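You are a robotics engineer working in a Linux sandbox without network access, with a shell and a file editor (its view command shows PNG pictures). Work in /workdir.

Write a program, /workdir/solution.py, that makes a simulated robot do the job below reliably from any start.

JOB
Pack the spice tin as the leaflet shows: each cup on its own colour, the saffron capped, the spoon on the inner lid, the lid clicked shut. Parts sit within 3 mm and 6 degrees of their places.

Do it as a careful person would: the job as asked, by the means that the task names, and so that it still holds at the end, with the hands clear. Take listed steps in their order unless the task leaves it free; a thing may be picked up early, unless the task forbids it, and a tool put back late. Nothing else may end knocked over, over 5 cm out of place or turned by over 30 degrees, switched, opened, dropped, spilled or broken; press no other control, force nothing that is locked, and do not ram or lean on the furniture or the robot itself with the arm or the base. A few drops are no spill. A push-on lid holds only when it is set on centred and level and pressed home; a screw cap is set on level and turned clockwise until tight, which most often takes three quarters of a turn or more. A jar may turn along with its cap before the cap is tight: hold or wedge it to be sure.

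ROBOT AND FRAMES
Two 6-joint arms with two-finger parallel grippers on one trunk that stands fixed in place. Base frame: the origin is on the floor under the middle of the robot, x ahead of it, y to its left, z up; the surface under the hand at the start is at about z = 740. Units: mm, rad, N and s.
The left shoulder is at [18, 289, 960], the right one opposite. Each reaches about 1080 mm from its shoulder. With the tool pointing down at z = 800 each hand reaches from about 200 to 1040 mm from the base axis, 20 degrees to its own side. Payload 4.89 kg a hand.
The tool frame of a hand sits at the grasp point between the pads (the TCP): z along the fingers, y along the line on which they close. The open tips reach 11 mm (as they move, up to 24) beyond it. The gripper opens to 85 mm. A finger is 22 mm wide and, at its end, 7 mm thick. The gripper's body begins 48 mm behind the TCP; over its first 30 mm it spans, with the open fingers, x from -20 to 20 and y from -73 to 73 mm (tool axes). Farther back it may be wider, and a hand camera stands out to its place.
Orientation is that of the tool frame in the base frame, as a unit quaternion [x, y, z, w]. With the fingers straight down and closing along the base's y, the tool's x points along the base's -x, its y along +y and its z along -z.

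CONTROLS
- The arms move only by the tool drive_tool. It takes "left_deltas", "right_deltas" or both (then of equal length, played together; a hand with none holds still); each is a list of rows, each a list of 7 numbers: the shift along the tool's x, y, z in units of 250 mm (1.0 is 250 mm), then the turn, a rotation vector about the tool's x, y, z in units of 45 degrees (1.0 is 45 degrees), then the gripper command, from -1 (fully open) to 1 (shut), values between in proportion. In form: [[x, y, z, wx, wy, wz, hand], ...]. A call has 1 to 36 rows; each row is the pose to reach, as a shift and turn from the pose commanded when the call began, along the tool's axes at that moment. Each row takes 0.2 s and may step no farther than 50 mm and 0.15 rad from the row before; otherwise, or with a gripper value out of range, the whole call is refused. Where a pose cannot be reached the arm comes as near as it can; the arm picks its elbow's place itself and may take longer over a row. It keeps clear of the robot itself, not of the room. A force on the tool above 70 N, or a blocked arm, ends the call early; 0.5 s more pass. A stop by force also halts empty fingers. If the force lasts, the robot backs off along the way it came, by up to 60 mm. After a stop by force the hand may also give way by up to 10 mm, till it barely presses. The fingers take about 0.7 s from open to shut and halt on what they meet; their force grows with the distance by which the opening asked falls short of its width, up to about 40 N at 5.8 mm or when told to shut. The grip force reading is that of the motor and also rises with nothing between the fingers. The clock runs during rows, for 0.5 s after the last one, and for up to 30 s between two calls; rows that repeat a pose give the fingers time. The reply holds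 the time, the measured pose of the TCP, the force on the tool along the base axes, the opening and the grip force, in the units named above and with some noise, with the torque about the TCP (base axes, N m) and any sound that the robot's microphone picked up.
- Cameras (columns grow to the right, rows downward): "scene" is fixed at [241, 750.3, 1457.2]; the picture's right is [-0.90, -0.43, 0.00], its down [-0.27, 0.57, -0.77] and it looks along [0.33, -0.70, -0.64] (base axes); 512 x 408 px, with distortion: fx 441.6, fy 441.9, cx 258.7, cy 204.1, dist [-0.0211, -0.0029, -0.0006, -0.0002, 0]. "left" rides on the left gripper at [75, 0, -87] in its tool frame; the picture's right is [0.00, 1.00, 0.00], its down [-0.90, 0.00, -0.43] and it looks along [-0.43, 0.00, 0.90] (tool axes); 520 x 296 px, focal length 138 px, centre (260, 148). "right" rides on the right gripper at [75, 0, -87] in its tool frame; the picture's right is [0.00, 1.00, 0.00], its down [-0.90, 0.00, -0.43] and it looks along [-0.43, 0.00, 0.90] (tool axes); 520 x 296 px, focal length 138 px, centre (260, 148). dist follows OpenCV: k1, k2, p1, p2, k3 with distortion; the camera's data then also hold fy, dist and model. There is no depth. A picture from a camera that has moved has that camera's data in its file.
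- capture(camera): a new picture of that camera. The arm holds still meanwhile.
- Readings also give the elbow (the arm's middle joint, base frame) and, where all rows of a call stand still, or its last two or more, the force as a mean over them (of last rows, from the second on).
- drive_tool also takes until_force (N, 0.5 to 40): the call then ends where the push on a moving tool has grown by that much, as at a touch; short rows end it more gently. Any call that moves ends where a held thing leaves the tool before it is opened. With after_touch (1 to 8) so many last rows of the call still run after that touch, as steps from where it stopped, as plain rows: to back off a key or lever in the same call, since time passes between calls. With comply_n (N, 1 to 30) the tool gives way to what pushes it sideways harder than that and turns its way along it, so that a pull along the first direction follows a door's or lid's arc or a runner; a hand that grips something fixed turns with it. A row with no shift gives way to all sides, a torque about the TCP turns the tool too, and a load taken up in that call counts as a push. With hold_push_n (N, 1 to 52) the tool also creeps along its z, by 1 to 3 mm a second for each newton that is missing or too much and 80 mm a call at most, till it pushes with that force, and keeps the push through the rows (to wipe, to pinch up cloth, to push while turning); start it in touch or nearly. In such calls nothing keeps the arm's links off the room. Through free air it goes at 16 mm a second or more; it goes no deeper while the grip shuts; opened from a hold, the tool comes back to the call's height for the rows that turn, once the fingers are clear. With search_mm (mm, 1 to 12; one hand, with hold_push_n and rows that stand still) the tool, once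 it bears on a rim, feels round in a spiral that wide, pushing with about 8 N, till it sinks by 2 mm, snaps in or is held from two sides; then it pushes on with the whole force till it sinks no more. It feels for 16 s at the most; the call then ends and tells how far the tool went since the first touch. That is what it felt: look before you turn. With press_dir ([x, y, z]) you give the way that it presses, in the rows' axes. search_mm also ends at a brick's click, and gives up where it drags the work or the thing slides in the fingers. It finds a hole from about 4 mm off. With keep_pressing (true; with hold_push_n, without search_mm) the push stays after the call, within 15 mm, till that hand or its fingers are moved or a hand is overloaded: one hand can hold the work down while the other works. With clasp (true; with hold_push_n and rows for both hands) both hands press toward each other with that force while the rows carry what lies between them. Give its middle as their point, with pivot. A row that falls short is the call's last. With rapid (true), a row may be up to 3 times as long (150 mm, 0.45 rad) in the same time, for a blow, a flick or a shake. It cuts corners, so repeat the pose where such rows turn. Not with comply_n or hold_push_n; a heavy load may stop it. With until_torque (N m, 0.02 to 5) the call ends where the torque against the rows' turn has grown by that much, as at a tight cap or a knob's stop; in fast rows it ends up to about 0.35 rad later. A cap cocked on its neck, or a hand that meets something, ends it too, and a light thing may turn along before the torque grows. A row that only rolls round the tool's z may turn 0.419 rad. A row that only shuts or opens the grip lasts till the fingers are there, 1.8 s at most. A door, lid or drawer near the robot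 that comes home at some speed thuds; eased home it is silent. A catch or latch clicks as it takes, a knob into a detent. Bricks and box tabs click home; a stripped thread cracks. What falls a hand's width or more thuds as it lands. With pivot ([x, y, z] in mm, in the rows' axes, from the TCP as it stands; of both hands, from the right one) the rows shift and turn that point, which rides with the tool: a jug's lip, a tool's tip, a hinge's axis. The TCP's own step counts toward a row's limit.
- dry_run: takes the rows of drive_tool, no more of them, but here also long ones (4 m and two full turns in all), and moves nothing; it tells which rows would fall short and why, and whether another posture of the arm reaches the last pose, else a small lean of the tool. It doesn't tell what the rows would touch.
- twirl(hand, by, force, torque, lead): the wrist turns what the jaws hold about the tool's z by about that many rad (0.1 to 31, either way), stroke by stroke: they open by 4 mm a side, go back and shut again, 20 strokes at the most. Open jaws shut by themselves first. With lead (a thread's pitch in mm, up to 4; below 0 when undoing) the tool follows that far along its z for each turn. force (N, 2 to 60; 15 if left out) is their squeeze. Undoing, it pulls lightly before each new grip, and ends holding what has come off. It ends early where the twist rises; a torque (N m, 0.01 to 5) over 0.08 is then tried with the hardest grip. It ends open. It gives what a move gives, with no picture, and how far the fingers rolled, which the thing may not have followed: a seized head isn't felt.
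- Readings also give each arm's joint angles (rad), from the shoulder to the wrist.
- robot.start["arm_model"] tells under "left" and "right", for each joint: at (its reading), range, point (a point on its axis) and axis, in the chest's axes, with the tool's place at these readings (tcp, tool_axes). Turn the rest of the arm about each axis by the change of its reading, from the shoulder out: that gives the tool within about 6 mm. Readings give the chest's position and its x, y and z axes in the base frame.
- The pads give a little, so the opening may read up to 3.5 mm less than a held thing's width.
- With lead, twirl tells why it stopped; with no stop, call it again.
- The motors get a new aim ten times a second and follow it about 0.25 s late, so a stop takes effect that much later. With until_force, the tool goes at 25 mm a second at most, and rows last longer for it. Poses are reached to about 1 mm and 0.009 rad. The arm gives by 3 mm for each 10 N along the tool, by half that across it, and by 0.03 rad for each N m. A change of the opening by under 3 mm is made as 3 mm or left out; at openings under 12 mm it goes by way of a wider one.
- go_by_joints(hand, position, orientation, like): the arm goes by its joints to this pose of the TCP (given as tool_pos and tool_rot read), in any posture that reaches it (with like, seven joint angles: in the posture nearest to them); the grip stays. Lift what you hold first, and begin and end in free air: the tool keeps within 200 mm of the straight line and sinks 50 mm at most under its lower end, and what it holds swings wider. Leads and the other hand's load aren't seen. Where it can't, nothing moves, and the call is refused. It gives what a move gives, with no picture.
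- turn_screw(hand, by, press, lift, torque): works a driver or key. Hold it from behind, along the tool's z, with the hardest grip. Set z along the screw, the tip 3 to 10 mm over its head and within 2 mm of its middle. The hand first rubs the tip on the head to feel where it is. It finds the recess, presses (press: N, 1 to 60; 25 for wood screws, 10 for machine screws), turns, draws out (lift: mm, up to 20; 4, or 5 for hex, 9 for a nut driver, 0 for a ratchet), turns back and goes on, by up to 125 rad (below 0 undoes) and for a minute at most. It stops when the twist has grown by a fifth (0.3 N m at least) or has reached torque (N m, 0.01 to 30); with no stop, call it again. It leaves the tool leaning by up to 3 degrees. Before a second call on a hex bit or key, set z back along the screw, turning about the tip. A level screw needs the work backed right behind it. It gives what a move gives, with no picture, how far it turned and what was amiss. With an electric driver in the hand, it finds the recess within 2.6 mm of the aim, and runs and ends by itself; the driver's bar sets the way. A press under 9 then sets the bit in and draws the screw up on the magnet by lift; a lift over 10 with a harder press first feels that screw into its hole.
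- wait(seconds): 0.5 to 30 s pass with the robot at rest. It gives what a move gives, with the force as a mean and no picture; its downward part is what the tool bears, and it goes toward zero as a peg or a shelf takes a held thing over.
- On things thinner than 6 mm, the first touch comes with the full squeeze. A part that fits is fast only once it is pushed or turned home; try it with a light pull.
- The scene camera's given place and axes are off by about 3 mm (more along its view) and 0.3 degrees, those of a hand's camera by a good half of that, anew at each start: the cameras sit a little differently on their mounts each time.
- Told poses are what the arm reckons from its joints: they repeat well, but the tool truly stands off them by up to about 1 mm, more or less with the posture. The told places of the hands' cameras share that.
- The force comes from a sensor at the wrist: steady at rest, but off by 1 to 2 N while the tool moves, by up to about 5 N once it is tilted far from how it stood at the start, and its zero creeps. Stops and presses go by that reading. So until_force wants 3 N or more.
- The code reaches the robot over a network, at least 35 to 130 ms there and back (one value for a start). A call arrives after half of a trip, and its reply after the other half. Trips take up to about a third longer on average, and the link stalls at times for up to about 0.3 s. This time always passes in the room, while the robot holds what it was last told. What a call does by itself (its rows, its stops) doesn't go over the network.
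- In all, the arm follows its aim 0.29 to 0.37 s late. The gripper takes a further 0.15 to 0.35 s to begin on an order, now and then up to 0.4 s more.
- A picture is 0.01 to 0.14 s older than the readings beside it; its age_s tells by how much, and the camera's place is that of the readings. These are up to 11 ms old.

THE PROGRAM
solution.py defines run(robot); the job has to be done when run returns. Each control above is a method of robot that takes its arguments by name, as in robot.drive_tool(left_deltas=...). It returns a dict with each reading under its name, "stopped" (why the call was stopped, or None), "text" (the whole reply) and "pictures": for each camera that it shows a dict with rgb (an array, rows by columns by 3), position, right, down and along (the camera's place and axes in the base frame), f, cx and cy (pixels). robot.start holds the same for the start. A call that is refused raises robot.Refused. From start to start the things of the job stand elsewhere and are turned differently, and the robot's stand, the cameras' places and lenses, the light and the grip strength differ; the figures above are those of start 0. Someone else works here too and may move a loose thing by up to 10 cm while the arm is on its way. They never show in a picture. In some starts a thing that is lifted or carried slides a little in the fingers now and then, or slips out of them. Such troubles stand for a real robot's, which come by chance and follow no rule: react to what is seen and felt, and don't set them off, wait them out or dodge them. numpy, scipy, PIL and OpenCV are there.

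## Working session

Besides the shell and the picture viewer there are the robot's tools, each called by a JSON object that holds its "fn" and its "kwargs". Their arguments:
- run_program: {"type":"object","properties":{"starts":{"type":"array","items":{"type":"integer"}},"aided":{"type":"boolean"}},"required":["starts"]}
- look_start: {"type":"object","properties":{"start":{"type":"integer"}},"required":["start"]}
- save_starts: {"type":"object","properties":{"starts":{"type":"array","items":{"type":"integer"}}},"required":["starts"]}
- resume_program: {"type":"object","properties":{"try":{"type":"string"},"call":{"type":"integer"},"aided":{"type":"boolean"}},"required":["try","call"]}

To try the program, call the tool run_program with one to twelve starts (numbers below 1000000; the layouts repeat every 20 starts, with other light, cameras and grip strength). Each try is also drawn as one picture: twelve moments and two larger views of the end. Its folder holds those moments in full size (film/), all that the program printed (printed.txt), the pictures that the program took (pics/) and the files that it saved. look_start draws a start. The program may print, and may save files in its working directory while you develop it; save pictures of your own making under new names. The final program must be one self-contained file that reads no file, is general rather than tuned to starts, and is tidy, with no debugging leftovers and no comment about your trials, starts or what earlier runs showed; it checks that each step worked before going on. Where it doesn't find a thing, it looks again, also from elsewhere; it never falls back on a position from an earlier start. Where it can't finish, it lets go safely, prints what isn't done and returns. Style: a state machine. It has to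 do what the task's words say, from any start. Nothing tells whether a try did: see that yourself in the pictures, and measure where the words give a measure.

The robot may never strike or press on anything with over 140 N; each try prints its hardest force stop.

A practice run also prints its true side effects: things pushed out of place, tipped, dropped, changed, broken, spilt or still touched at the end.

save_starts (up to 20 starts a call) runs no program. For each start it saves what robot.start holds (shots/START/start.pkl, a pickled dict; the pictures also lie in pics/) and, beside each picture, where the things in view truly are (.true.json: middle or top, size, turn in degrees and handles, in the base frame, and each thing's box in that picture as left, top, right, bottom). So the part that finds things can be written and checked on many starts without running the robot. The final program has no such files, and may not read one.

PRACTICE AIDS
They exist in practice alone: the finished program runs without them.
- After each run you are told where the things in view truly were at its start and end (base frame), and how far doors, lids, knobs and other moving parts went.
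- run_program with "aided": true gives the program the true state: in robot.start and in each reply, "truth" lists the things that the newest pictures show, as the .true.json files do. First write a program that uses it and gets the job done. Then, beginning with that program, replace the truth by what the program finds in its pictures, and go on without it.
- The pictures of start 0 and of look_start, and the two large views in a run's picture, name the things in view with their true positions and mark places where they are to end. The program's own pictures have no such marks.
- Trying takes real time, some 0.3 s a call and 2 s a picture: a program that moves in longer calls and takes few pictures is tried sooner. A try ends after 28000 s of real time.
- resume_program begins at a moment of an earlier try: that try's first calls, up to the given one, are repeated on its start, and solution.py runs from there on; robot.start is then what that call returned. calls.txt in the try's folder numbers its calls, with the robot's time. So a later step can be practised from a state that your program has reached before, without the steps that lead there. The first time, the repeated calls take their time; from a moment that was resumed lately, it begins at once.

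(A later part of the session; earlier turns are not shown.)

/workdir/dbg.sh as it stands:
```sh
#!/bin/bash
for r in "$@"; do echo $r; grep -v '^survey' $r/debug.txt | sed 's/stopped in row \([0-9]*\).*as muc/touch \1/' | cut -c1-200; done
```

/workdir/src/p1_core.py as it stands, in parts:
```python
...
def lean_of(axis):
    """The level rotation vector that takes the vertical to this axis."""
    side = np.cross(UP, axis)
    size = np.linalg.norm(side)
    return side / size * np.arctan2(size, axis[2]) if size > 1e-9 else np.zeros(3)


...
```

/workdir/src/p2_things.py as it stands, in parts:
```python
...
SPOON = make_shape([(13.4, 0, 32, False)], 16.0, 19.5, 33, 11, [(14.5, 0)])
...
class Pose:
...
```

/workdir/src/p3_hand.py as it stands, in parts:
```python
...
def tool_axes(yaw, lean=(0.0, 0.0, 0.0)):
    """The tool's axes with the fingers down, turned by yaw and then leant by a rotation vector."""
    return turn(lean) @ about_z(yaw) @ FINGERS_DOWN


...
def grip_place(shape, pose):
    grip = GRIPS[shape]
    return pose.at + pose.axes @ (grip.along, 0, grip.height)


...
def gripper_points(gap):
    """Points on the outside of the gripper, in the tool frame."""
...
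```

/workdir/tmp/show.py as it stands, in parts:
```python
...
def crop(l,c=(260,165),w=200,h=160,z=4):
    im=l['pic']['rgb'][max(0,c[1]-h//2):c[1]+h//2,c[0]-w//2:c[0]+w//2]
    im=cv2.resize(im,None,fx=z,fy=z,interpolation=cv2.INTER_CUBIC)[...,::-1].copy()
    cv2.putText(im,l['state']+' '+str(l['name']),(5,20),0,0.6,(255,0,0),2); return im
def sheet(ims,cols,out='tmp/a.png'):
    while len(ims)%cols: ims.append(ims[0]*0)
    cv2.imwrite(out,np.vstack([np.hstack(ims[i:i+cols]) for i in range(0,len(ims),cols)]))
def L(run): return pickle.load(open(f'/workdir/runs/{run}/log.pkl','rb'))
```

```bash
cd /workdir && ls runs | tail -12; ./dbg.sh runs/012_start19 | head -170 | cut -c1-190
```

```text
010_start7
011_start0
011_start11
011_start14
011_start16
011_start19
011_start2
012_start11
012_start16
012_start19
012_start2
012_start4
runs/012_start19
tin [540.3 -40.1 808. ] tilt 0.0 yaw -0.1 sc 0.74 TRUE [540. -40. 779.] tilt 0 yaw -90.0 z [750.0, 808.0] [array([0.6, 1.4, 1.5]), array([ 1.9,  1.7, -0.9])]
== saffron (left) call 39 t=64 pic 17
    located [459.1 299.7 788.7] tilt 0.0 yaw 3.5 sc 0.92 TRUE [460. 300. 770.] tilt 0 yaw -2.0 z [750.0, 790.0]
    there [0.4 0.3] 0.94
    lift call 52 t=94.2
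    slide [-0.1 -0.4  1.5] start [0. 0. 0.] first [-0.6 -1.2 -0.3] 0.92 expect [539.7 -40.9 862.4] TRUE [540. -41. 844.] tilt 0 yaw -2.0 z [824.0, 864.0]
    tin(1) [539.6 -39.7 808. ] tilt 0.0 yaw -0.1 sc 0.80 d [-0.8  0.4] TRUE [540. -40. 779.] tilt 0 yaw
    seat call 55
    ! call 59 [539.7 -39.3 794.2] F [ 0.4 -0.5  0.6] Tq [80. 40. 20.] gap 47.9 t 107.5 touch 13 []
    tin(3) [539.3 -39.7 808. ] tilt 0.0 yaw -0.1 sc 0.62 d [-0.2  0. ] TRUE [540. -40. 779.] tilt 0 yaw
    fit [540.2 -40.2 793.2] tilt 4.5 yaw -89.1 sc 0.75 d [ 0.8 -0.5 -0.8] TRUE [540. -40. 774.] tilt 0 yaw -2.0 z [754.0, 794.0]
== cap (right) call 70 t=129 pic 26
    located [ 497.6 -459.   760.3] tilt 18.6 yaw -0.5 sc 0.64 TRUE [ 497. -456.  755.] tilt 19 yaw 78.0 z [738.0, 771.0]
    there [-0.2 -0.7] 0.64
    lift call 86 t=157.4
    slide [ 0.1 -1.2 -0.1] start [0. 0. 0.] first [-0.5 -0.7 -0.5] 0.84 expect [539.7 -39.8 835.8] TRUE [540. -40. 830.] tilt 2 yaw -30.0 z [823.0, 838.0]
    tin(1) [540.4 -40.4 808. ] tilt 0.0 yaw -0.1 sc 0.80 d [ 1.1 -0.7] TRUE [540. -40. 779.] tilt 0 yaw
    seat call 91
    ! call 95 [542.4 -41.2 816.5] F [ 0.7 -0.8  1.9] Tq [ 90. 100.  10.] gap 53.2 t 171.7 touch 4 []
    ! call 100 [542.9 -41.1 816.4] F [ 0.2 -0.3  0.8] Tq [40. 30. 10.] gap 53.2 t 177.5 touch 4 []
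    ! call 105 [542.2 -38.8 816.3] F [ 0.3 -0.3  0.7] Tq [80. 30.  0.] gap 53.2 t 183.2 touch 4 []
    ! call 110 [540.8 -39.9 807.4] F [ 0.3 -0.6  1. ] Tq [110.  40.  10.] gap 53.2 t 190.1 stopped in row 10 (right hand): the force on the tool changed by as mu []
    ! call 111 [540.7 -39.9 805.6] F [-1.5  0.4 11.7] Tq [ 50. 180.   0.] gap 53.2 t 192.4  ['heard: snap']
    press (14,) [540.7 -39.9 805.6] F [-1.5  0.4 11.7] Tq [ 50. 180.   0.]
    tin(3) [540.4 -40.2 808. ] tilt 0.0 yaw -0.1 sc 0.62 d [-0.   0.1] TRUE [540. -40. 779.] tilt 0 yaw
    fit [541.7 -40.9 797.3] tilt 0.4 yaw -90.3 sc 0.44 d [ 0.4 -0.1  0.8] TRUE [541. -40. 790.] tilt 0 yaw -30.0 z [784.0, 797.0]
== cinnamon (right) call 120 t=207 pic 35
    located [ 327.1 -208.4  785.1] tilt 17.1 yaw 1.9 sc 0.78 TRUE [ 332. -208.  766.] tilt 16 yaw 125.0 z [737.0, 794.0]
    there [-0.   0.3] 0.87
    lift call 136 t=230.0
    slide [-0.1 -0.4  0.7] start [0. 0. 0.] first [ 1.2 -0.4 -0.8] 0.92 expect [572.7  14.8 862.7] TRUE [573.  15. 842.] tilt 2 yaw -93.0 z [821.0, 864.0]
    tin(1) [539.7 -39.4 808. ] tilt 0.0 yaw -0.1 sc 0.75 d [-0.7  0.8] TRUE [540. -40. 779.] tilt 0 yaw
    seat call 141
    ! call 147 [570.7  15.1 796.5] F [ 0.7 -0.1  1.4] Tq [ 0. 90. 10.] gap 47.6 t 249.4 stopped in row 12 (right hand): the force on the tool changed by as mu []
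    tin(3) [539.8 -40.  808. ] tilt 0.0 yaw -0.1 sc 0.69 d [ 0.1 -0.6] TRUE [540. -40. 779.] tilt 0 yaw
    fit [571.9  16.  793.7] tilt 3.1 yaw -89.9 sc 0.80 d [ 0.3  1.1 -0.3] TRUE [571.  16. 774.] tilt 0 yaw -93.0 z [754.0, 794.0]
== cardamom (left) call 158 t=269 pic 44
    located [352.1 361.7 789.1] tilt 0.0 yaw 3.3 sc 0.86 TRUE [353. 362. 770.] tilt 0 yaw -136.0 z [750.0, 790.0]
    there [ 0.2 -0.2] 0.86
    lift call 171 t=292.3
    slide [-0.2  0.  -0.4] start [0. 0. 0.] first [-1.  -0.7 -0.6] 0.84 expect [604.1 -40.  861. ] TRUE [605. -41. 842.] tilt 0 yaw -141.0 z [821.0, 862.0]
    tin(1) [539.8 -39.6 808. ] tilt 0.0 yaw -0.1 sc 0.73 d [-0.   0.4] TRUE [540. -40. 779.] tilt 0 yaw
    seat call 176
    ! call 182 [603.9 -39.7 794.6] F [ 0.2 -0.4  0.1] Tq [60. 20. 20.] gap 47.6 t 310.9 touch 13 []
    tin(3) [539.7 -39.5 808. ] tilt 0.0 yaw -0.1 sc 0.64 d [-0.1  0.1] TRUE [540. -40. 779.] tilt 0 yaw
    fit [604.4 -40.6 793.3] tilt 3.2 yaw -89.6 sc 0.72 d [ 1.2 -1.  -0.7] TRUE [604. -41. 774.] tilt 0 yaw -141.0 z [754.0, 794.0]
== pepper (right) call 193 t=332 pic 53
    located [354.6 115.  790.4] tilt 0.0 yaw 3.1 sc 0.93 TRUE [354. 115. 770.] tilt 0 yaw -141.0 z [750.0, 790.0]
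    there [ 0.  -0.1] 0.95
    lift call 208 t=359.0
    slide [ 0.5  0.  -1.8] start [0. 0. 0.] first [-0.2  0.6  0.8] 0.89 expect [572.  -94.5 860.6] TRUE [572. -94. 840.] tilt 0 yaw 154.0 z [820.0, 860.0]
    tin(1) [540.7 -40.7 808. ] tilt 0.0 yaw -0.1 sc 0.75 d [ 1.  -1.2] TRUE [540. -40. 779.] tilt 0 yaw
    seat call 213
    ! call 219 [572.2 -95.8 795.7] F [0.6 0.3 1.7] Tq [-20.  70. -10.] gap 47.9 t 376.2 stopped in row 12 (right hand): the force on the tool changed by as mu []
    tin(3) [540.8 -39.9 808. ] tilt 0.0 yaw -0.1 sc 0.65 d [0.2 0.9] TRUE [540. -40. 779.] tilt 0 yaw
    fit [573.1 -96.  793.4] tilt 3.3 yaw -89.4 sc 0.86 d [ 0.6 -1.1 -0.6] TRUE [572. -95. 774.] tilt 0 yaw 154.0 z [754.0, 794.0]
== ginger (left) call 230 t=396 pic 62
    located [478.2 181.2 789.2] tilt 0.0 yaw -0.6 sc 0.76 TRUE [479. 181. 770.] tilt 0 yaw 51.0 z [750.0, 790.0]
    there [ 0.1 -0. ] 0.81
    lift call 243 t=419.1
    slide [ 0.1 -2.4 -1.5] start [0. 0. 0.] first [ 0.5 -2.3 -1. ] 0.74 expect [508.4 -94.8 861.8] TRUE [509. -95. 843.] tilt 0 yaw 106.0 z [822.0, 863.0]
    tin(1) [539.9 -39.5 808. ] tilt 0.0 yaw -0.1 sc 0.73 d [-1.   0.3] TRUE [540. -40. 779.] tilt 0 yaw
    seat call 246
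    ! call 250 [508.1 -94.2 795.3] F [0.7 0.1 0.4] Tq [-10. 110.  20.] gap 47.9 t 431.9 touch 11 []
    tin(3) [539.6 -40.2 808. ] tilt 0.0 yaw -0.1 sc 0.68 d [-0.3 -0.7] TRUE [540. -40. 779.] tilt 0 yaw
    fit [508.3 -95.3 795. ] tilt 5.2 yaw -90.9 sc 0.51 d [ 0.5 -0.1  1. ] TRUE [508. -95. 774.] tilt 0 yaw 106.0 z [754.0, 794.0]
== turmeric (right) call 261 t=452 pic 71
    located [ 391.1 -125.5  790.1] tilt 0.0 yaw 1.2 sc 0.87 TRUE [ 390. -125.  770.] tilt 0 yaw 129.0 z [750.0, 790.0]
    there [ 0.2 -0.2] 0.87
    lift call 276 t=477.0
    slide [-0.4  0.1  0.9] start [0. 0. 0.] first [ 1.5 -0.2 -0.7] 0.85 expect [475.9 -40.1 862.1] TRUE [474. -40. 842.] tilt 1 yaw 124.0 z [822.0, 862.0]
    tin(1) [540.6 -40.5 808. ] tilt 0.0 yaw -0.1 sc 0.80 d [ 1.  -0.2] TRUE [540. -40. 779.] tilt 0 yaw
    seat call 281
    ! call 285 [476.1 -40.1 796.5] F [0.5 0.3 1.1] Tq [-10.  60.   0.] gap 47.9 t 490.7 stopped in row 12 (right hand): the force on the tool changed by as mu []
    tin(3) [540.4 -40.5 808. ] tilt 0.0 yaw -0.1 sc 0.72 d [-0.2 -0. ] TRUE [540. -40. 779.] tilt 0 yaw
    fit [474.9 -40.6 795.6] tilt 3.1 yaw -91.2 sc 0.83 d [-2.  -0.3  1.6] TRUE [475. -40. 774.] tilt 0 yaw 124.0 z [754.0, 794.0]
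== sugar (left) call 296 t=512 pic 80
    located [669.4 146.1 790. ] tilt 0.0 yaw 0.7 sc 0.62 TRUE [670. 146. 770.] tilt 0 yaw 15.0 z [750.0, 790.0]
    there [0.  0.6] 0.71
    lift call 312 t=537.8
    slide [-0.  -0.7  0.2] start [0. 0. 0.] first [ 1.  -2.9 -2.8] 0.72 expect [508.5  14.8 860.3] TRUE [509.  14. 840.] tilt 0 yaw -46.0 z [820.0, 860.0]
    tin(1) [539.5 -40.4 808. ] tilt 0.0 yaw -0.1 sc 0.73 d [-1.  0.] TRUE [540. -40. 779.] tilt 0 yaw
    seat call 317
    ! call 323 [508.2  15.  795.1] F [0.2 1.  0.8] Tq [-90.  70.  30.] gap 47.9 t 554.6 touch 13 []
    tin(3) [539.3 -40.1 808. ] tilt 0.0 yaw -0.1 sc 0.75 d [-0.2  0.4] TRUE [540. -40. 779.] tilt 0 yaw
    fit [507.5  15.3 798.2] tilt 7.2 yaw -91.3 sc 0.56 d [-0.1  0.3  4.2] TRUE [508.  14. 774.] tilt 0 yaw -46.0 z [754.0, 794.0]
sugar: it does not sit in its place
== sugar (left) call 334 t=572 pic 89
sugar: it is not where it was seen
sugar: it is not to be seen
== sugar (left) call 402 t=664 pic 117
sugar: the left hand does not reach its aim
== sugar (left) call 424 t=701 pic 122
sugar: the left hand does not reach its aim
sugar: the left hand does not reach its aim
Not done: sugar, inner lid, spoon, lid
```

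```bash
cd /workdir && for s in 4 16 11; do ./dbg.sh runs/012_start$s | grep -v 'tin(\|there\|seat call' | cut -c1-170 | tail -32; done; echo; grep -h slide runs/01[012]*/debug.txt | awk '{print}' | cut -c1-90 | wc -l
```

```text
runs/012_start4
tin [540.2  59.7 808. ] tilt 0.0 yaw 0.3 sc 0.78 TRUE [540.  60. 779.] tilt 0 yaw -90.0 z [750.0, 808.0] [array([ 0.7,  1.1, -3.6]), array([-0.4,  0.1, -2.7])]
== saffron (left) call 39 t=65 pic 17
    located [326.8  94.9 785.1] tilt 17.0 yaw 1.4 sc 0.83 TRUE [334.  95. 766.] tilt 17 yaw -33.0 z [737.0, 795.0]
    lift call 53 t=98.7
    ! call 57 [536.9  61.8 863.2] F [ 0.2 -0.2  0.1] Tq [-10.  30.   0.] gap 0.0 t 106.8 stopped in row 11 (left hand): the held thing left the tool; the comma []
saffron: the left hand was stopped: stopped in row 11 (left hand): the held thing left the tool; the commanded pose is now the measured one
== saffron (left) call 61 t=112 pic 22
saffron: it is not where it was seen
saffron: it is not to be seen
saffron: it is not to be seen
saffron: it is not to be seen
saffron: it is not to be seen
Not done: saffron, cap, cinnamon, cardamom, pepper, ginger, turmeric, sugar, inner lid, spoon, lid
    slide [-0.5 -0.4  1.4] start [0. 0. 0.] first [ 0.5 -0.9 -0.8] 0.93 expect [722.1 113.9 862.3] TRUE [722. 115. 843.] tilt 0 yaw 158.0 z [823.0, 863.0]
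    ! call 133 [721.5 115.7 795.6] F [-0.3  0.1  0.7] Tq [-20. -30.  30.] gap 47.7 t 225.5 stopped in row 13 (right hand): the force on the tool changed by as mu []
    fit [721.3 115.8 793.8] tilt 0.6 yaw -90.2 sc 0.86 d [ 0.2  1.2 -0.2] TRUE [721. 116. 774.] tilt 0 yaw 158.0 z [754.0, 794.0]
== cardamom (left) call 144 t=246 pic 44
    located [524.8 446.4 789.4] tilt 0.0 yaw 1.8 sc 0.93 TRUE [526. 446. 770.] tilt 0 yaw 148.0 z [750.0, 790.0]
    lift call 159 t=270.3
    slide [-0.  -0.1  0.3] start [0. 0. 0.] first [-0.3 -2.2  0.3] 0.86 expect [753.2  59.8 862.8] TRUE [754.  60. 843.] tilt 0 yaw 144.0 z [823.0, 863.0]
    ! call 170 [751.6  60.5 795.1] F [ 0.2 -0.7  0.9] Tq [100. -30.   0.] gap 47.7 t 288.3 touch 13 []
    fit [751.9  60.7 794.4] tilt 3.0 yaw -89.8 sc 0.80 d [-0.2  0.5  0.4] TRUE [753.  60. 774.] tilt 0 yaw 144.0 z [754.0, 794.0]
== pepper (left) call 179 t=304 pic 53
    located [527.6  63.2 789.6] tilt 0.0 yaw 1.9 sc 0.95 TRUE [529.  63. 770.] tilt 0 yaw -73.0 z [750.0, 790.0]
    lift call 196 t=328.4
    slide [ 0.1 -0.3 -0.9] start [0. 0. 0.] first [-1.3 -1.5  0.4] 0.93 expect [720.8   4.8 862.3] TRUE [721.   3. 843.] tilt 0 yaw -138.0 z [822.0, 863.0]
    ! call 205 [720.4   4.5 795.1] F [ 0.2 -0.1  1.1] Tq [140. -20.   0.] gap 48.0 t 343.1 touch 13 []
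    fit [719.9   3.3 793.3] tilt 2.9 yaw -89.2 sc 0.90 d [ 0.4 -1.8 -0.7] TRUE [721.   3. 774.] tilt 0 yaw -138.0 z [754.0, 794.0]
== ginger (left) call 214 t=357 pic 62
    located [523.9 166.5 789.4] tilt 0.0 yaw -1.1 sc 0.74 TRUE [525. 166. 770.] tilt 0 yaw -114.0 z [750.0, 790.0]
    lift call 229 t=380.6
    ! call 233 [650.5  13.6 862.9] F [-0.2 -0.3 -0.1] Tq [ 70. -20.   0.] gap 24.8 t 386.8 stopped in row 8 (left hand): the held thing left the tool; the comman []
ginger: the left hand was stopped: stopped in row 8 (left hand): the held thing left the tool; the commanded pose is now the measured one
== ginger (left) call 237 t=392 pic 67
ginger: it is not where it was seen
== ginger (left) call 288 t=466 pic 87
ginger: the left hand does not reach its aim
== ginger (left) call 308 t=496 pic 93
ginger: the left hand does not reach its aim
== ginger (left) call 312 t=499 pic 93
ginger: the left hand does not reach its aim
== ginger (left) call 316 t=503 pic 93
ginger: the left hand does not reach its aim
ginger: the left hand does not reach its aim
Not done: ginger, turmeric, sugar, inner lid, spoon, lid
    fit [526.4 -39.6 794.4] tilt 1.1 yaw -91.2 sc 0.87 d [-0.6 -0.   0.4] TRUE [526. -39. 774.] tilt 0 yaw -167.0 z [754.0, 794.0]
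== sugar (left) call 284 t=484 pic 83
    located [721.8  81.1 790.2] tilt 0.0 yaw -1.3 sc 0.61 TRUE [720.  80. 770.] tilt 0 yaw -83.0 z [750.0, 790.0]
    lift call 297 t=507.4
    slide [ 0.2 -0.7 -0.6] start [0. 0. 0.] first [ 2.8 -2.3 -1.6] 0.89 expect [558.9  17.  862.3] TRUE [558.  17. 842.] tilt 0 yaw -143.0 z [822.0, 862.0]
    ! call 307 [559.1  15.9 796.2] F [ 0.1 -0.2  0.9] Tq [ 10. -30.   0.] gap 47.6 t 523.1 touch 12 []
    fit [560.6  15.8 796.7] tilt 1.2 yaw -91.9 sc 0.66 d [ 0.4 -0.5  2.7] TRUE [558.  15. 774.] tilt 0 yaw -143.0 z [754.0, 794.0]
== inner lid (right) call 324 t=554 pic 95
    located [ 569.7 -409.9  753.4] tilt 0.0 yaw -3.5 sc 0.77 TRUE [ 569. -410.  758.] tilt 0 yaw 106.0 z [750.0, 767.0]
    lift call 340 t=580.3
    slide [ 0.1  0.2 -0.2] start [0. 0. 0.] first [0.3 0.3 0.7] 0.81 expect [588.4 -38.6 826.8] TRUE [588. -39. 832.] tilt 0 yaw 106.0 z [823.0, 841.0]
    ! call 347 [591.2 -39.6 828.1] F [-0.3  0.1  0.8] Tq [-50.  30.   0.] gap 40.2 t 591.6 touch 9 []
    fit [591.1 -39.6 802.5] tilt 3.3 yaw -90.0 sc 0.61 d [ 0.6 -0.2 -1.2] TRUE [590. -40. 808.] tilt 0 yaw 106.0 z [800.0, 817.0]
== spoon (right) call 356 t=607 pic 104
    located [381.6 -11.2 764.7] tilt 39.2 yaw 88.8 sc 0.75 TRUE [385.2 -15.8 750. ] tilt 35 yaw 82.0 z [722.0, 777.0]
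spoon: the fingers have no room beside it
== spoon (right) call 365 t=620 pic 107
    located [381.5 -11.3 764.5] tilt 39.1 yaw 88.7 sc 0.75 TRUE [385.2 -15.8 750. ] tilt 35 yaw 82.0 z [722.0, 777.0]
spoon: the fingers have no room beside it
== spoon (right) call 374 t=633 pic 110
    located [381.4 -11.3 764.5] tilt 39.4 yaw 88.6 sc 0.75 TRUE [385.2 -15.8 750. ] tilt 35 yaw 82.0 z [722.0, 777.0]
spoon: the fingers have no room beside it
== spoon (right) call 383 t=646 pic 113
    located [381.3 -11.3 764.5] tilt 39.2 yaw 88.5 sc 0.75 TRUE [385.2 -15.8 750. ] tilt 35 yaw 82.0 z [722.0, 777.0]
spoon: the fingers have no room beside it
== spoon (right) call 392 t=658 pic 116
    located [381.4 -11.2 764.4] tilt 39.3 yaw 88.6 sc 0.74 TRUE [385.2 -15.8 750. ] tilt 35 yaw 82.0 z [722.0, 777.0]
spoon: the fingers have no room beside it
== spoon (right) call 401 t=671 pic 119
    located [381.5 -11.2 764.7] tilt 39.1 yaw 88.8 sc 0.75 TRUE [385.2 -15.8 750. ] tilt 35 yaw 82.0 z [722.0, 777.0]
spoon: the fingers have no room beside it
Not done: spoon, lid

33
```

```bash
cd /workdir && grep -h 'fit \[' runs/01[012]*/debug.txt | cut -c1-140 | tail -70; cat tmp/show.py; cat tmp/data.py
```

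```text
    fit [ 748.  -345.5  753.8] tilt 0.5 yaw 1.5 sc 0.74 d [0.2 0.2 0.2] TRUE [ 747. -345.  758.] tilt 0 yaw 163.0 z [750.0, 767.0]
    fit [690.8   8.5 802.6] tilt 1.4 yaw -90.2 sc 0.60 d [ 0.5 -1.2 -1.1] TRUE [690.  10. 808.] tilt 0 yaw 158.0 z [800.0, 817.0]
    fit [525.4 -28.  763.4] tilt 1.7 yaw 103.5 sc 0.81 d [ 0.2 -5.7 -5.9] TRUE [523.8 -22.4 760. ] tilt 0 yaw 104.0 z [750.0, 769.0]
    fit [525.2 -26.9 764.5] tilt 1.6 yaw 103.4 sc 0.81 d [-0.  -4.3 -5. ] TRUE [523.8 -22.4 760. ] tilt 0 yaw 104.0 z [750.0, 769.0]
    fit [ 665.7 -342.2  753.5] tilt 0.3 yaw 2.8 sc 0.61 d [ 0.2  0.5 -0.1] TRUE [ 665. -343.  758.] tilt 0 yaw 3.0 z [750.0, 767.0]
    fit [ 664.1 -342.5  753.5] tilt 0.4 yaw 5.5 sc 0.62 d [0.4 0.7 0. ] TRUE [ 663. -343.  758.] tilt 0 yaw 2.0 z [750.0, 767.0]
    fit [590.  -39.7 801.8] tilt 1.5 yaw -90.8 sc 0.58 d [ 0.3 -0.3 -1.9] TRUE [590. -40. 808.] tilt 0 yaw 2.0 z [800.0, 817.0]
    fit [409.1  67.5 766.5] tilt 4.8 yaw 333.9 sc 0.74 d [ 0.6 -1.2 -2.4] TRUE [408.   67.8 760. ] tilt 0 yaw -26.0 z [750.0, 769.0]
    fit [591.3 -39.7 821.6] tilt 2.8 yaw -92.2 sc 0.75 d [ 1.   0.1 -1.6] TRUE [590.3 -40.  813. ] tilt 0 yaw -91.0 z [803.0, 822.0]
    fit [640.8 244.4 781.5] tilt 0.9 yaw 1.8 sc 0.80 d [ 0.1  0.1 -0.2] TRUE [640. 245. 779.] tilt 0 yaw 90.0 z [750.0, 808.0]
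    fit [590.4 -40.6 827.4] tilt 0.4 yaw -90.8 sc 0.71 d [ 0.  -0.4 -0.6] TRUE [590. -40. 825.] tilt 0 yaw 90.0 z [796.0, 854.0]
    fit [690.5  10.8 793.5] tilt 1.7 yaw -88.7 sc 0.79 d [ 1.1  0.5 -0.5] TRUE [691.  11. 774.] tilt 0 yaw -89.0 z [754.0, 794.0]
    fit [690.6  10.2 796.6] tilt 0.6 yaw -90.8 sc 0.60 d [-0.1 -0.5  0.1] TRUE [691.  10. 790.] tilt 0 yaw -84.0 z [784.0, 797.0]
    fit [720.6  65.  794.3] tilt 1.0 yaw -90.2 sc 0.87 d [-0.6  0.3  0.3] TRUE [721.  65. 774.] tilt 0 yaw 72.0 z [754.0, 794.0]
    fit [754.7  10.2 793.5] tilt 1.3 yaw -89.0 sc 0.81 d [ 1.6 -0.9 -0.5] TRUE [755.  10. 774.] tilt 0 yaw -92.0 z [754.0, 794.0]
    fit [721.8 -45.4 794.2] tilt 1.1 yaw -89.2 sc 0.94 d [ 0.2 -0.2  0.2] TRUE [722. -45. 774.] tilt 0 yaw -42.0 z [754.0, 794.0]
    fit [657.8 -45.8 795. ] tilt 2.8 yaw -91.1 sc 0.73 d [-0.  -0.6  1. ] TRUE [658. -45. 774.] tilt 0 yaw 12.0 z [754.0, 794.0]
    fit [626.2   8.6 795.4] tilt 2.4 yaw -91.7 sc 0.85 d [ 0.4 -1.7  1.4] TRUE [627.   9. 774.] tilt 0 yaw -174.0 z [754.0, 794.0]
    fit [657.3  65.4 796.9] tilt 2.7 yaw -93.1 sc 0.69 d [-1.7 -0.7  2.9] TRUE [658.  65. 774.] tilt 0 yaw 9.0 z [754.0, 794.0]
    fit [739.3 -88.4 794.3] tilt 0.2 yaw -90.0 sc 0.87 d [0.3 0.3 0.3] TRUE [740. -89. 774.] tilt 0 yaw 33.0 z [754.0, 794.0]
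    fit [739.1 -88.2 797.2] tilt 0.8 yaw -90.8 sc 0.30 d [-0.2  0.4  0.7] TRUE [740. -89. 790.] tilt 0 yaw 140.0 z [784.0, 797.0]
    fit [770.3 -32.5 794.3] tilt 0.5 yaw -90.5 sc 0.90 d [-0.3  1.1  0.3] TRUE [771. -33. 774.] tilt 0 yaw 56.0 z [754.0, 794.0]
    fit [802.8 -88.1 794.7] tilt 0.4 yaw -90.7 sc 0.85 d [0.3 0.2 0.7] TRUE [804. -89. 774.] tilt 0 yaw -52.0 z [754.0, 794.0]
    fit [ 771.1 -143.9  794.4] tilt 0.5 yaw -89.3 sc 0.91 d [-0.3 -0.5  0.4] TRUE [ 772. -145.  774.] tilt 0 yaw 2.0 z [754.0, 794.0]
    fit [ 708.2 -144.   795. ] tilt 1.9 yaw -90.9 sc 0.83 d [0.4 0.2 1. ] TRUE [ 709. -144.  774.] tilt 0 yaw 133.0 z [754.0, 794.0]
    fit [675.5 -90.2 795.1] tilt 1.7 yaw -91.5 sc 0.83 d [-0.  -1.3  1.1] TRUE [677. -91. 774.] tilt 0 yaw -25.0 z [754.0, 794.0]
    fit [708.3 -32.4 796.4] tilt 3.3 yaw -93.0 sc 0.61 d [-0.5  0.5  2.4] TRUE [709. -33. 774.] tilt 0 yaw -142.0 z [754.0, 794.0]
    fit [738.5 -88.7 802.1] tilt 0.1 yaw -91.0 sc 0.67 d [-0.2 -0.  -1.6] TRUE [739. -89. 808.] tilt 0 yaw -90.0 z [800.0, 817.0]
    fit [738.5 -88.  821.6] tilt 3.5 yaw -91.3 sc 0.79 d [-0.   0.9 -1.6] TRUE [739. -89. 813.] tilt 0 yaw -90.0 z [803.0, 822.0]
    fit [740.1 -88.5 827.2] tilt 0.3 yaw -90.2 sc 0.72 d [ 0.4  0.1 -0.8] TRUE [740. -89. 825.] tilt 0 yaw -93.0 z [796.0, 854.0]
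    fit [591.9 -39.3 793.5] tilt 1.8 yaw -89.5 sc 0.84 d [ 0.2 -0.5 -0.5] TRUE [590. -40. 774.] tilt 0 yaw -139.0 z [754.0, 794.0]
    fit [591.2 -39.1 796.4] tilt 1.7 yaw -90.5 sc 0.42 d [ 0.5  0.9 -0.1] TRUE [590. -40. 790.] tilt 0 yaw 20.0 z [784.0, 797.0]
    fit [623.1  15.9 793.3] tilt 1.4 yaw -89.8 sc 0.88 d [ 0.9  0.3 -0.7] TRUE [622.  15. 774.] tilt 0 yaw 55.0 z [754.0, 794.0]
    fit [653.8 -38.9 794.1] tilt 0.7 yaw -90.3 sc 0.79 d [-0.4  0.3  0.1] TRUE [653. -39. 774.] tilt 0 yaw -135.0 z [754.0, 794.0]
    fit [623.4 -94.  793.3] tilt 0.9 yaw -89.5 sc 0.90 d [ 1.   0.6 -0.7] TRUE [623. -94. 774.] tilt 0 yaw -141.0 z [754.0, 794.0]
    fit [560.7 -96.1 794.8] tilt 1.9 yaw -91.6 sc 0.70 d [ 0.9 -2.3  0.8] TRUE [558. -96. 774.] tilt 0 yaw -133.0 z [754.0, 794.0]
    fit [526.4 -39.6 794.4] tilt 1.1 yaw -91.2 sc 0.87 d [-0.6 -0.   0.4] TRUE [526. -39. 774.] tilt 0 yaw -167.0 z [754.0, 794.0]
    fit [560.6  15.8 796.7] tilt 1.2 yaw -91.9 sc 0.66 d [ 0.4 -0.5  2.7] TRUE [558.  15. 774.] tilt 0 yaw -143.0 z [754.0, 794.0]
    fit [591.1 -39.6 802.5] tilt 3.3 yaw -90.0 sc 0.61 d [ 0.6 -0.2 -1.2] TRUE [590. -40. 808.] tilt 0 yaw 106.0 z [800.0, 817.0]
    fit [688.6  60.6 793.7] tilt 1.7 yaw -89.1 sc 0.81 d [ 0.1  0.1 -0.3] TRUE [690.  60. 774.] tilt 0 yaw 76.0 z [754.0, 794.0]
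    fit [690.2  59.5 797. ] tilt 0.3 yaw -90.5 sc 0.56 d [ 0.7 -0.2  0.5] TRUE [690.  60. 790.] tilt 0 yaw 95.0 z [784.0, 797.0]
    fit [721.3 115.8 793.8] tilt 0.6 yaw -90.2 sc 0.86 d [ 0.2  1.2 -0.2] TRUE [721. 116. 774.] tilt 0 yaw 158.0 z [754.0, 794.0]
    fit [751.9  60.7 794.4] tilt 3.0 yaw -89.8 sc 0.80 d [-0.2  0.5  0.4] TRUE [753.  60. 774.] tilt 0 yaw 144.0 z [754.0, 794.0]
    fit [719.9   3.3 793.3] tilt 2.9 yaw -89.2 sc 0.90 d [ 0.4 -1.8 -0.7] TRUE [721.   3. 774.] tilt 0 yaw -138.0 z [754.0, 794.0]
    fit [540.2 -40.2 793.2] tilt 4.5 yaw -89.1 sc 0.75 d [ 0.8 -0.5 -0.8] TRUE [540. -40. 774.] tilt 0 yaw -2.0 z [754.0, 794.0]
    fit [541.7 -40.9 797.3] tilt 0.4 yaw -90.3 sc 0.44 d [ 0.4 -0.1  0.8] TRUE [541. -40. 790.] tilt 0 yaw -30.0 z [784.0, 797.0]
    fit [571.9  16.  793.7] tilt 3.1 yaw -89.9 sc 0.80 d [ 0.3  1.1 -0.3] TRUE [571.  16. 774.] tilt 0 yaw -93.0 z [754.0, 794.0]
    fit [604.4 -40.6 793.3] tilt 3.2 yaw -89.6 sc 0.72 d [ 1.2 -1.  -0.7] TRUE [604. -41. 774.] tilt 0 yaw -141.0 z [754.0, 794.0]
    fit [573.1 -96.  793.4] tilt 3.3 yaw -89.4 sc 0.86 d [ 0.6 -1.1 -0.6] TRUE [572. -95. 774.] tilt 0 yaw 154.0 z [754.0, 794.0]
    fit [508.3 -95.3 795. ] tilt 5.2 yaw -90.9 sc 0.51 d [ 0.5 -0.1  1. ] TRUE [508. -95. 774.] tilt 0 yaw 106.0 z [754.0, 794.0]
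    fit [474.9 -40.6 795.6] tilt 3.1 yaw -91.2 sc 0.83 d [-2.  -0.3  1.6] TRUE [475. -40. 774.] tilt 0 yaw 124.0 z [754.0, 794.0]
    fit [507.5  15.3 798.2] tilt 7.2 yaw -91.3 sc 0.56 d [-0.1  0.3  4.2] TRUE [508.  14. 774.] tilt 0 yaw -46.0 z [754.0, 794.0]
    fit [689.1  61.7 793.9] tilt 1.3 yaw -90.3 sc 0.90 d [-0.2  1.  -0.1] TRUE [690.  61. 774.] tilt 0 yaw -95.0 z [754.0, 794.0]
    fit [689.1  60.7 797.2] tilt 0.5 yaw -90.8 sc 0.50 d [ 0.2 -0.5  0.7] TRUE [690.  61. 790.] tilt 0 yaw 10.0 z [784.0, 797.0]
    fit [720.7 116.3 793.8] tilt 1.6 yaw -90.4 sc 0.86 d [ 0.   1.1 -0.2] TRUE [721. 116. 774.] tilt 0 yaw 9.0 z [754.0, 794.0]
    fit [752.9  60.5 793.8] tilt 1.0 yaw -90.9 sc 0.90 d [-0.2  0.1 -0.2] TRUE [753.  60. 774.] tilt 0 yaw -176.0 z [754.0, 794.0]
    fit [720.7   5.1 793.3] tilt 1.3 yaw -90.5 sc 0.89 d [-0.4 -0.3 -0.7] TRUE [721.   5. 774.] tilt 0 yaw -90.0 z [754.0, 794.0]
    fit [656.6   5.9 795.1] tilt 0.8 yaw -91.8 sc 0.82 d [-0.7  0.3  1.1] TRUE [657.   6. 774.] tilt 0 yaw -54.0 z [754.0, 794.0]
    fit [625.8  61.9 794. ] tilt 1.6 yaw -91.8 sc 0.84 d [ 0.1  1.  -0. ] TRUE [626.  62. 774.] tilt 0 yaw 99.0 z [754.0, 794.0]
    fit [656.8 116.1 795.7] tilt 1.3 yaw -92.2 sc 0.79 d [-0.9  0.   1.7] TRUE [657. 116. 774.] tilt 0 yaw -143.0 z [754.0, 794.0]
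    fit [688.8  60.4 803.3] tilt 1.5 yaw -89.9 sc 0.63 d [ 0.1 -0.2 -0.4] TRUE [690.  61. 808.] tilt 0 yaw -57.0 z [800.0, 817.0]
    fit [688.6  62.6 822. ] tilt 3.5 yaw -90.5 sc 0.81 d [-0.6  2.2 -0.5] TRUE [689.  62. 813.] tilt 0 yaw -90.0 z [803.0, 822.0]
    fit [689.7  60.7 827.5] tilt 0.1 yaw -87.7 sc 0.76 d [ 0.5 -0.2 -0.5] TRUE [690.  60. 825.] tilt 0 yaw 74.0 z [796.0, 854.0]
import sys,pickle,cv2,numpy as np
def crop(l,c=(260,165),w=200,h=160,z=4):
    im=l['pic']['rgb'][max(0,c[1]-h//2):c[1]+h//2,c[0]-w//2:c[0]+w//2]
    im=cv2.resize(im,None,fx=z,fy=z,interpolation=cv2.INTER_CUBIC)[...,::-1].copy()
    cv2.putText(im,l['state']+' '+str(l['name']),(5,20),0,0.6,(255,0,0),2); return im
def sheet(ims,cols,out='tmp/a.png'):
    while len(ims)%cols: ims.append(ims[0]*0)
    cv2.imwrite(out,np.vstack([np.hstack(ims[i:i+cols]) for i in range(0,len(ims),cols)]))
def L(run): return pickle.load(open(f'/workdir/runs/{run}/log.pkl','rb'))
import pickle,glob,sys,os
def lib(*parts):
    ns={}
    for p in parts: exec(compile(open(f'/workdir/src/{p}.py').read(),p,'exec'),ns)
    return ns
def logs():
    for f in sorted(glob.glob('/workdir/runs/00[56]_*/log.pkl')):
        yield f.split('/')[-2].split('start')[1],pickle.load(open(f,'rb'))
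import numpy as np
def true_top(t,board):
    """true reference point and axis"""
    c=np.array(t['centre'],float); n=t['name']; ax=np.array([0,0,1.])
    if t['tilt']:
        d=c-board; ex=abs(d[0])-185; ey=abs(d[1])-410
        u=np.array([np.sign(d[0]),0,0]) if ex>ey else np.array([0,np.sign(d[1]),0])
        a=np.radians(t['tilt']); ax=ax*np.cos(a)+u*np.sin(a)
    if 'spoon' in n: return c-20*np.array([np.cos(np.radians(t['yaw'])),np.sin(np.radians(t['yaw'])),0])+ax*9.7,ax
    h={'spice tin lid':3.2,'flat inner lid':-4.8,'small cup lid':6,'spice tin':29}.get(n,20)
    return c+ax*h,ax
NAME={'small cup lid':'cap','spice spoon':'spoon','flat inner lid':'inner lid','spice tin lid':'lid'}
for n in 'saffron cinnamon cardamom pepper ginger turmeric sugar'.split(): NAME[n+' cup']=n
def mounts(ns,L):
    M={}
    for h in ('left','right'):
        ls=[l for l in L if l['tag']=='spice tin' and l['hand']==h]
        c=np.array(ls[0]['truth']['spice tin']['centre'])
        M[h]=ns['calibrate']([ns['View'](l['pic'],85) for l in ls],ns['Pose'](c,ns['UP']))[1]
    return M
```

```bash
cd /workdir && cat > tmp/v1.py <<'E'
import sys; sys.path.insert(0,'tmp')
from show import *
A=L('012_start4'); B=L('012_start16')
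ims=[crop(A[i]) for i in (22,23,24)]+[crop(B[i]) for i in (67,68,69)]
sheet(ims,3)
print(A[24]['truth']['saffron cup']); print(B[69]['truth']['ginger cup'])
E
python3 tmp/v1.py; ls runs/012_start4; grep -l "held thing" runs/*/debug.txt runs/*/printed.txt 2>/dev/null; grep -h -B1 "held thing" runs/*/debug.txt | cut -c1-150
```

```text
{'name': 'saffron cup', 'centre': [499.0, 90.0, 788.0], 'size': [48.0, 48.0, 40.0], 'yaw': -96.0, 'tilt': 0, 'foot_top_z': [768.0, 808.0]}
{'name': 'ginger cup', 'centre': [627.0, 60.0, 774.0], 'size': [48.0, 48.0, 40.0], 'yaw': -63.0, 'tilt': 0, 'foot_top_z': [754.0, 794.0]}
calls.txt
debug.txt
film
film.png
log.pkl
pics
printed.txt
solution.py
runs/007_start4/debug.txt
runs/010_start7/debug.txt
runs/011_start14/debug.txt
runs/012_start16/debug.txt
runs/012_start4/debug.txt
runs/007_start4/printed.txt
runs/010_start7/printed.txt
runs/011_start14/printed.txt
runs/012_start16/printed.txt
runs/012_start4/printed.txt
    fit [327.5  96.9 781.3] tilt 18.8 yaw 1.5 sc 0.93 d [ 1.   2.  -3.7] TRUE [334.  95. 766.] tilt 17 yaw -33.0 z [737.0, 795.0]
    ! call 62 [326.1  94.5 863.7] F [ 0.3 -0.2 -0.1] Tq [40.  0. 30.] gap 35.5 stopped in row 5 (left hand): the held thing left the tool; the comman 
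saffron: the left hand was stopped: stopped in row 5 (left hand): the held thing left the tool; the commanded pose is now the measured one
--
    fit [ 665.7 -342.2  753.5] tilt 0.3 yaw 2.8 sc 0.61 d [ 0.2  0.5 -0.1] TRUE [ 665. -343.  758.] tilt 0 yaw 3.0 z [750.0, 767.0]
    ! call 60 [ 665.1 -342.6  850. ] F [-0.4  0.6 -0.8] Tq [-60. -50. -10.] gap 30.0 stopped in row 5 (right hand): the held thing left the tool; the 
inner lid: the right hand was stopped: stopped in row 5 (right hand): the held thing left the tool; the commanded pose is now the measured one
--
    there [-0.2  0.4] 0.82
    ! call 287 [591.7  47.9 863.9] F [0.5 0.  0.1] Tq [ 0. 80. 10.] gap 32.8 stopped in row 5 (right hand): the held thing left the tool; the comma []
ginger: the right hand was stopped: stopped in row 5 (right hand): the held thing left the tool; the commanded pose is now the measured one
--
    there [0.2 0.1] 0.91
    ! call 342 [660.6 -96.3 863.7] F [-0.3 -0.2 -0.1] Tq [ 30. -40.  10.] gap 12.1 stopped in row 4 (right hand): the held thing left the tool; the co
turmeric: the right hand was stopped: stopped in row 4 (right hand): the held thing left the tool; the commanded pose is now the measured one
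--
    lift call 229 t=380.6
    ! call 233 [650.5  13.6 862.9] F [-0.2 -0.3 -0.1] Tq [ 70. -20.   0.] gap 24.8 t 386.8 stopped in row 8 (left hand): the held thing left the tool;
ginger: the left hand was stopped: stopped in row 8 (left hand): the held thing left the tool; the commanded pose is now the measured one
--
    lift call 53 t=98.7
    ! call 57 [536.9  61.8 863.2] F [ 0.2 -0.2  0.1] Tq [-10.  30.   0.] gap 0.0 t 106.8 stopped in row 11 (left hand): the held thing left the tool; 
saffron: the left hand was stopped: stopped in row 11 (left hand): the held thing left the tool; the commanded pose is now the measured one
```

View /workdir/tmp/a.png

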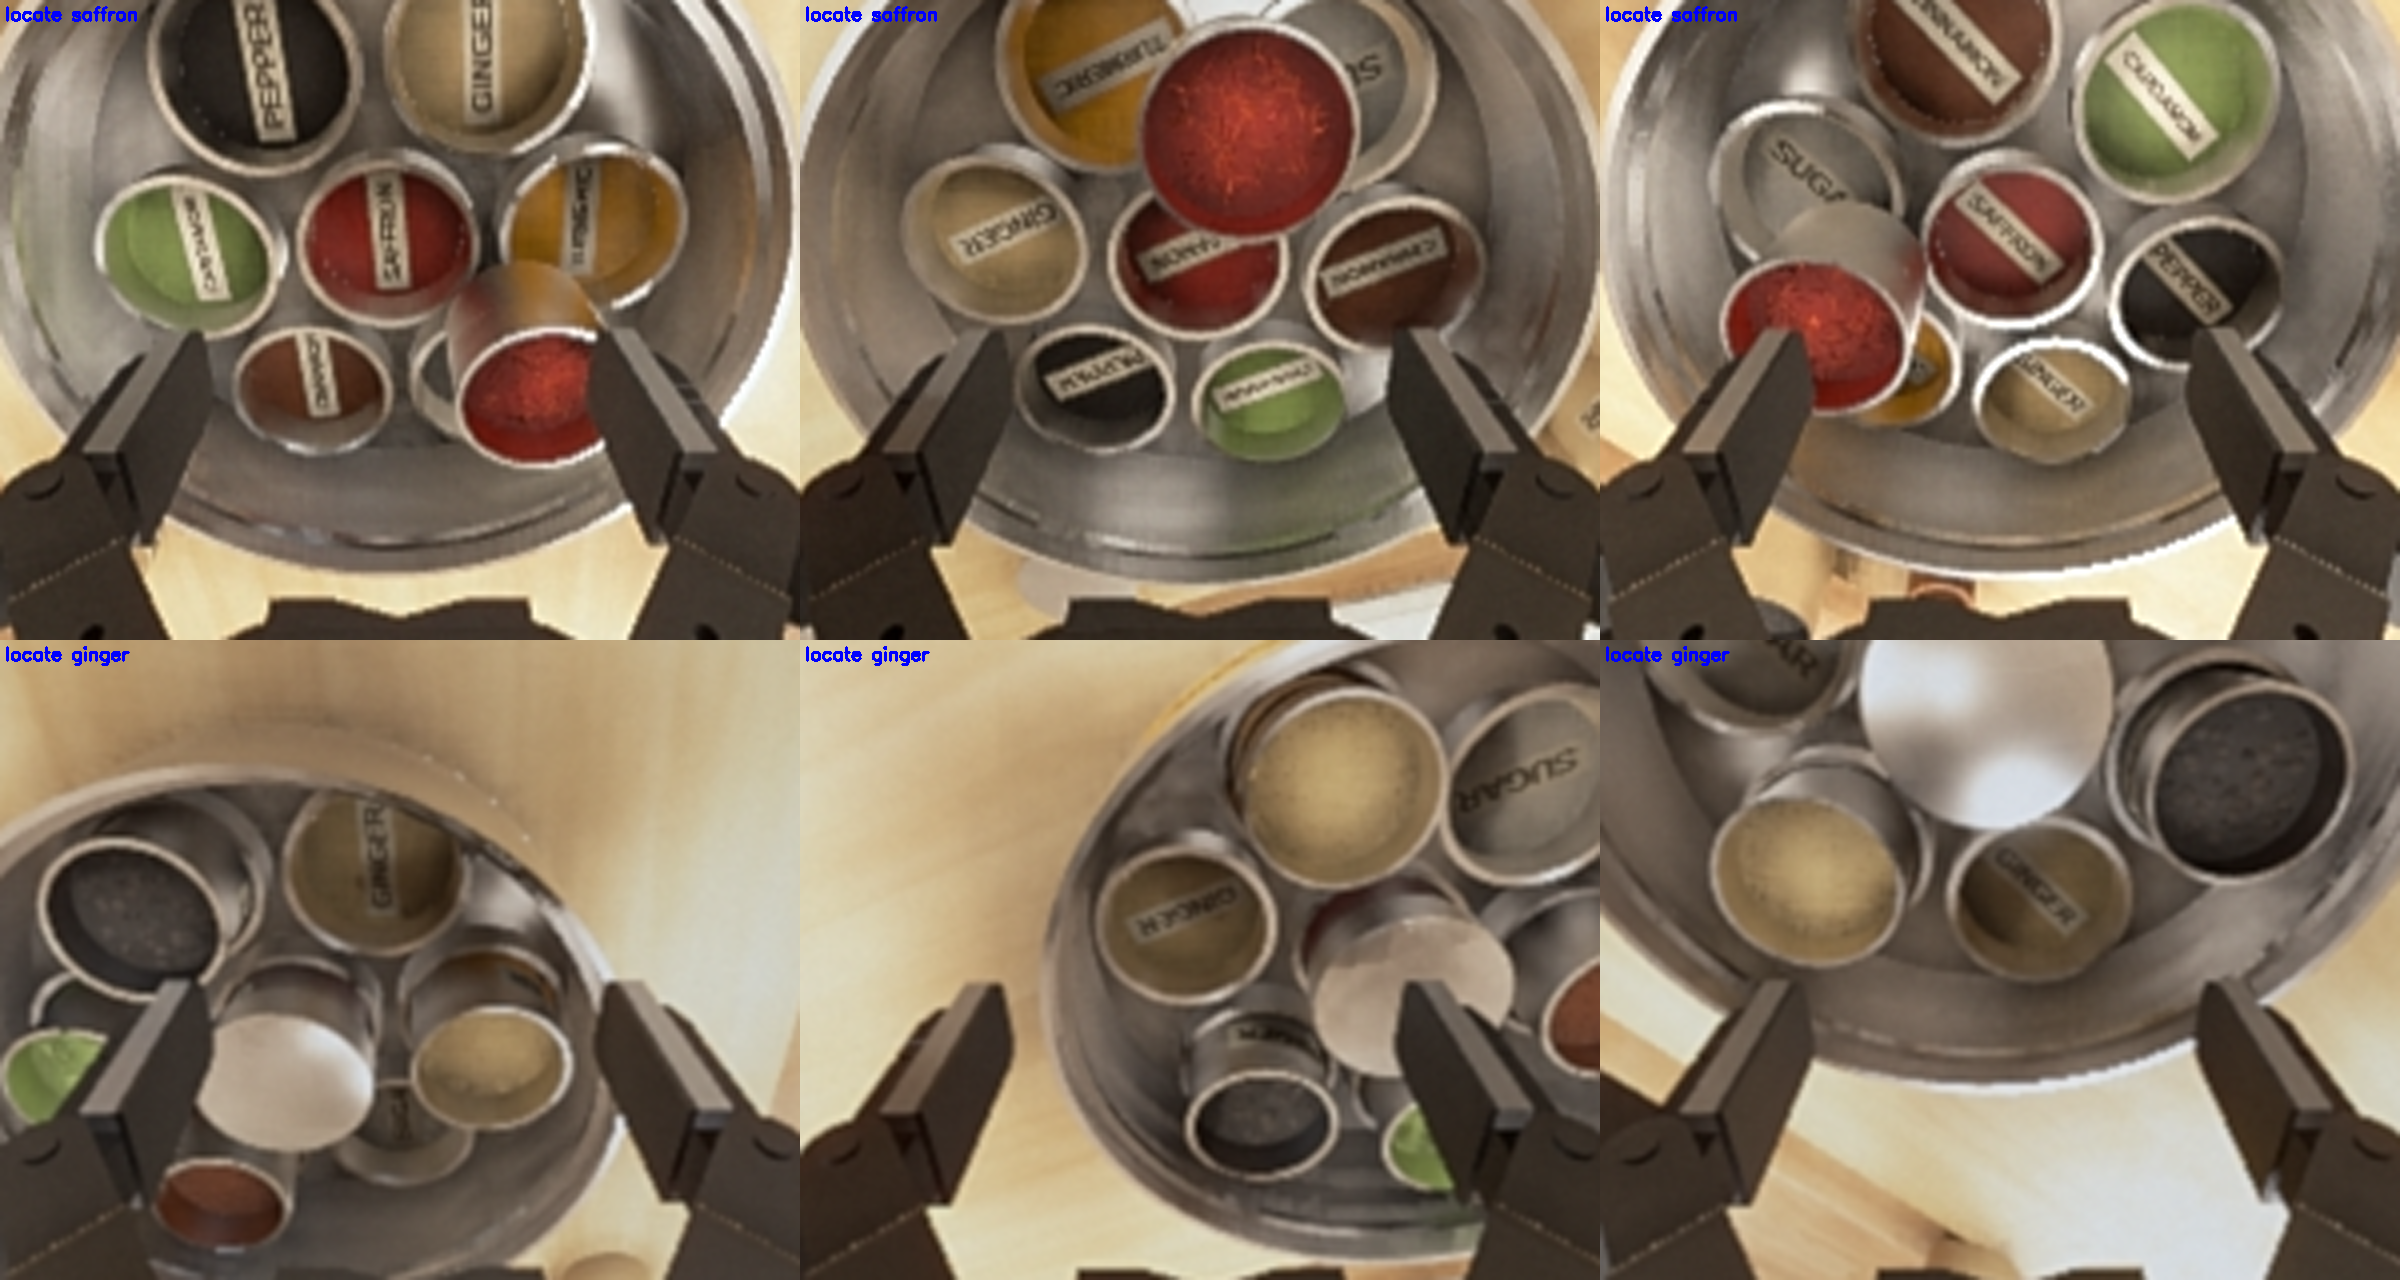

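```bash
cd /workdir && cat > tmp/t_sp.py <<'E'
import sys; sys.path.insert(0,'tmp')
from show import *; from data import *
ns=lib('p0_head','p1_core','p2_things','p3_hand'); globals().update({k:v for k,v in ns.items() if not k.startswith('__')})
np.set_printoptions(precision=1,suppress=True)
A=L('012_start11')
l=A[108]; at,axis,yaw=l['loose']['spoon']; p=Pose(at,axis,yaw); print(at,axis*100,yaw,l['truth']['spice spoon'], l['loose'].get('lid'))
g=grip_place(SPOON,p); print(g)
for y in (yaw,yaw-180):
    ax=tool_axes(y,lean_of(axis)); P=g+gripper_points(26)@ax.T; print(P[P[:,2].argmin()])
sheet([crop(A[i],w=160,h=130,z=5) for i in (104,105,106)],3)
E
python3 tmp/t_sp.py
```

```text
[381.6 -11.2 764.7] [-51.5  36.5  77.5] 88.83252538884904 {'name': 'spice spoon', 'centre': [388.0, 4.0, 750.0], 'size': [72.0, 32.0, 20.0], 'yaw': 82.0, 'tilt': 35, 'foot_top_z': [722.0, 777.0]} (array([668.1, 273.3, 782.1]), array([-0.,  0.,  1.]), np.float64(-0.8101092327545371))
[377.4  27.2 765.1]
[374.1  27.  732.2]
[374.1  27.  732.2]
```

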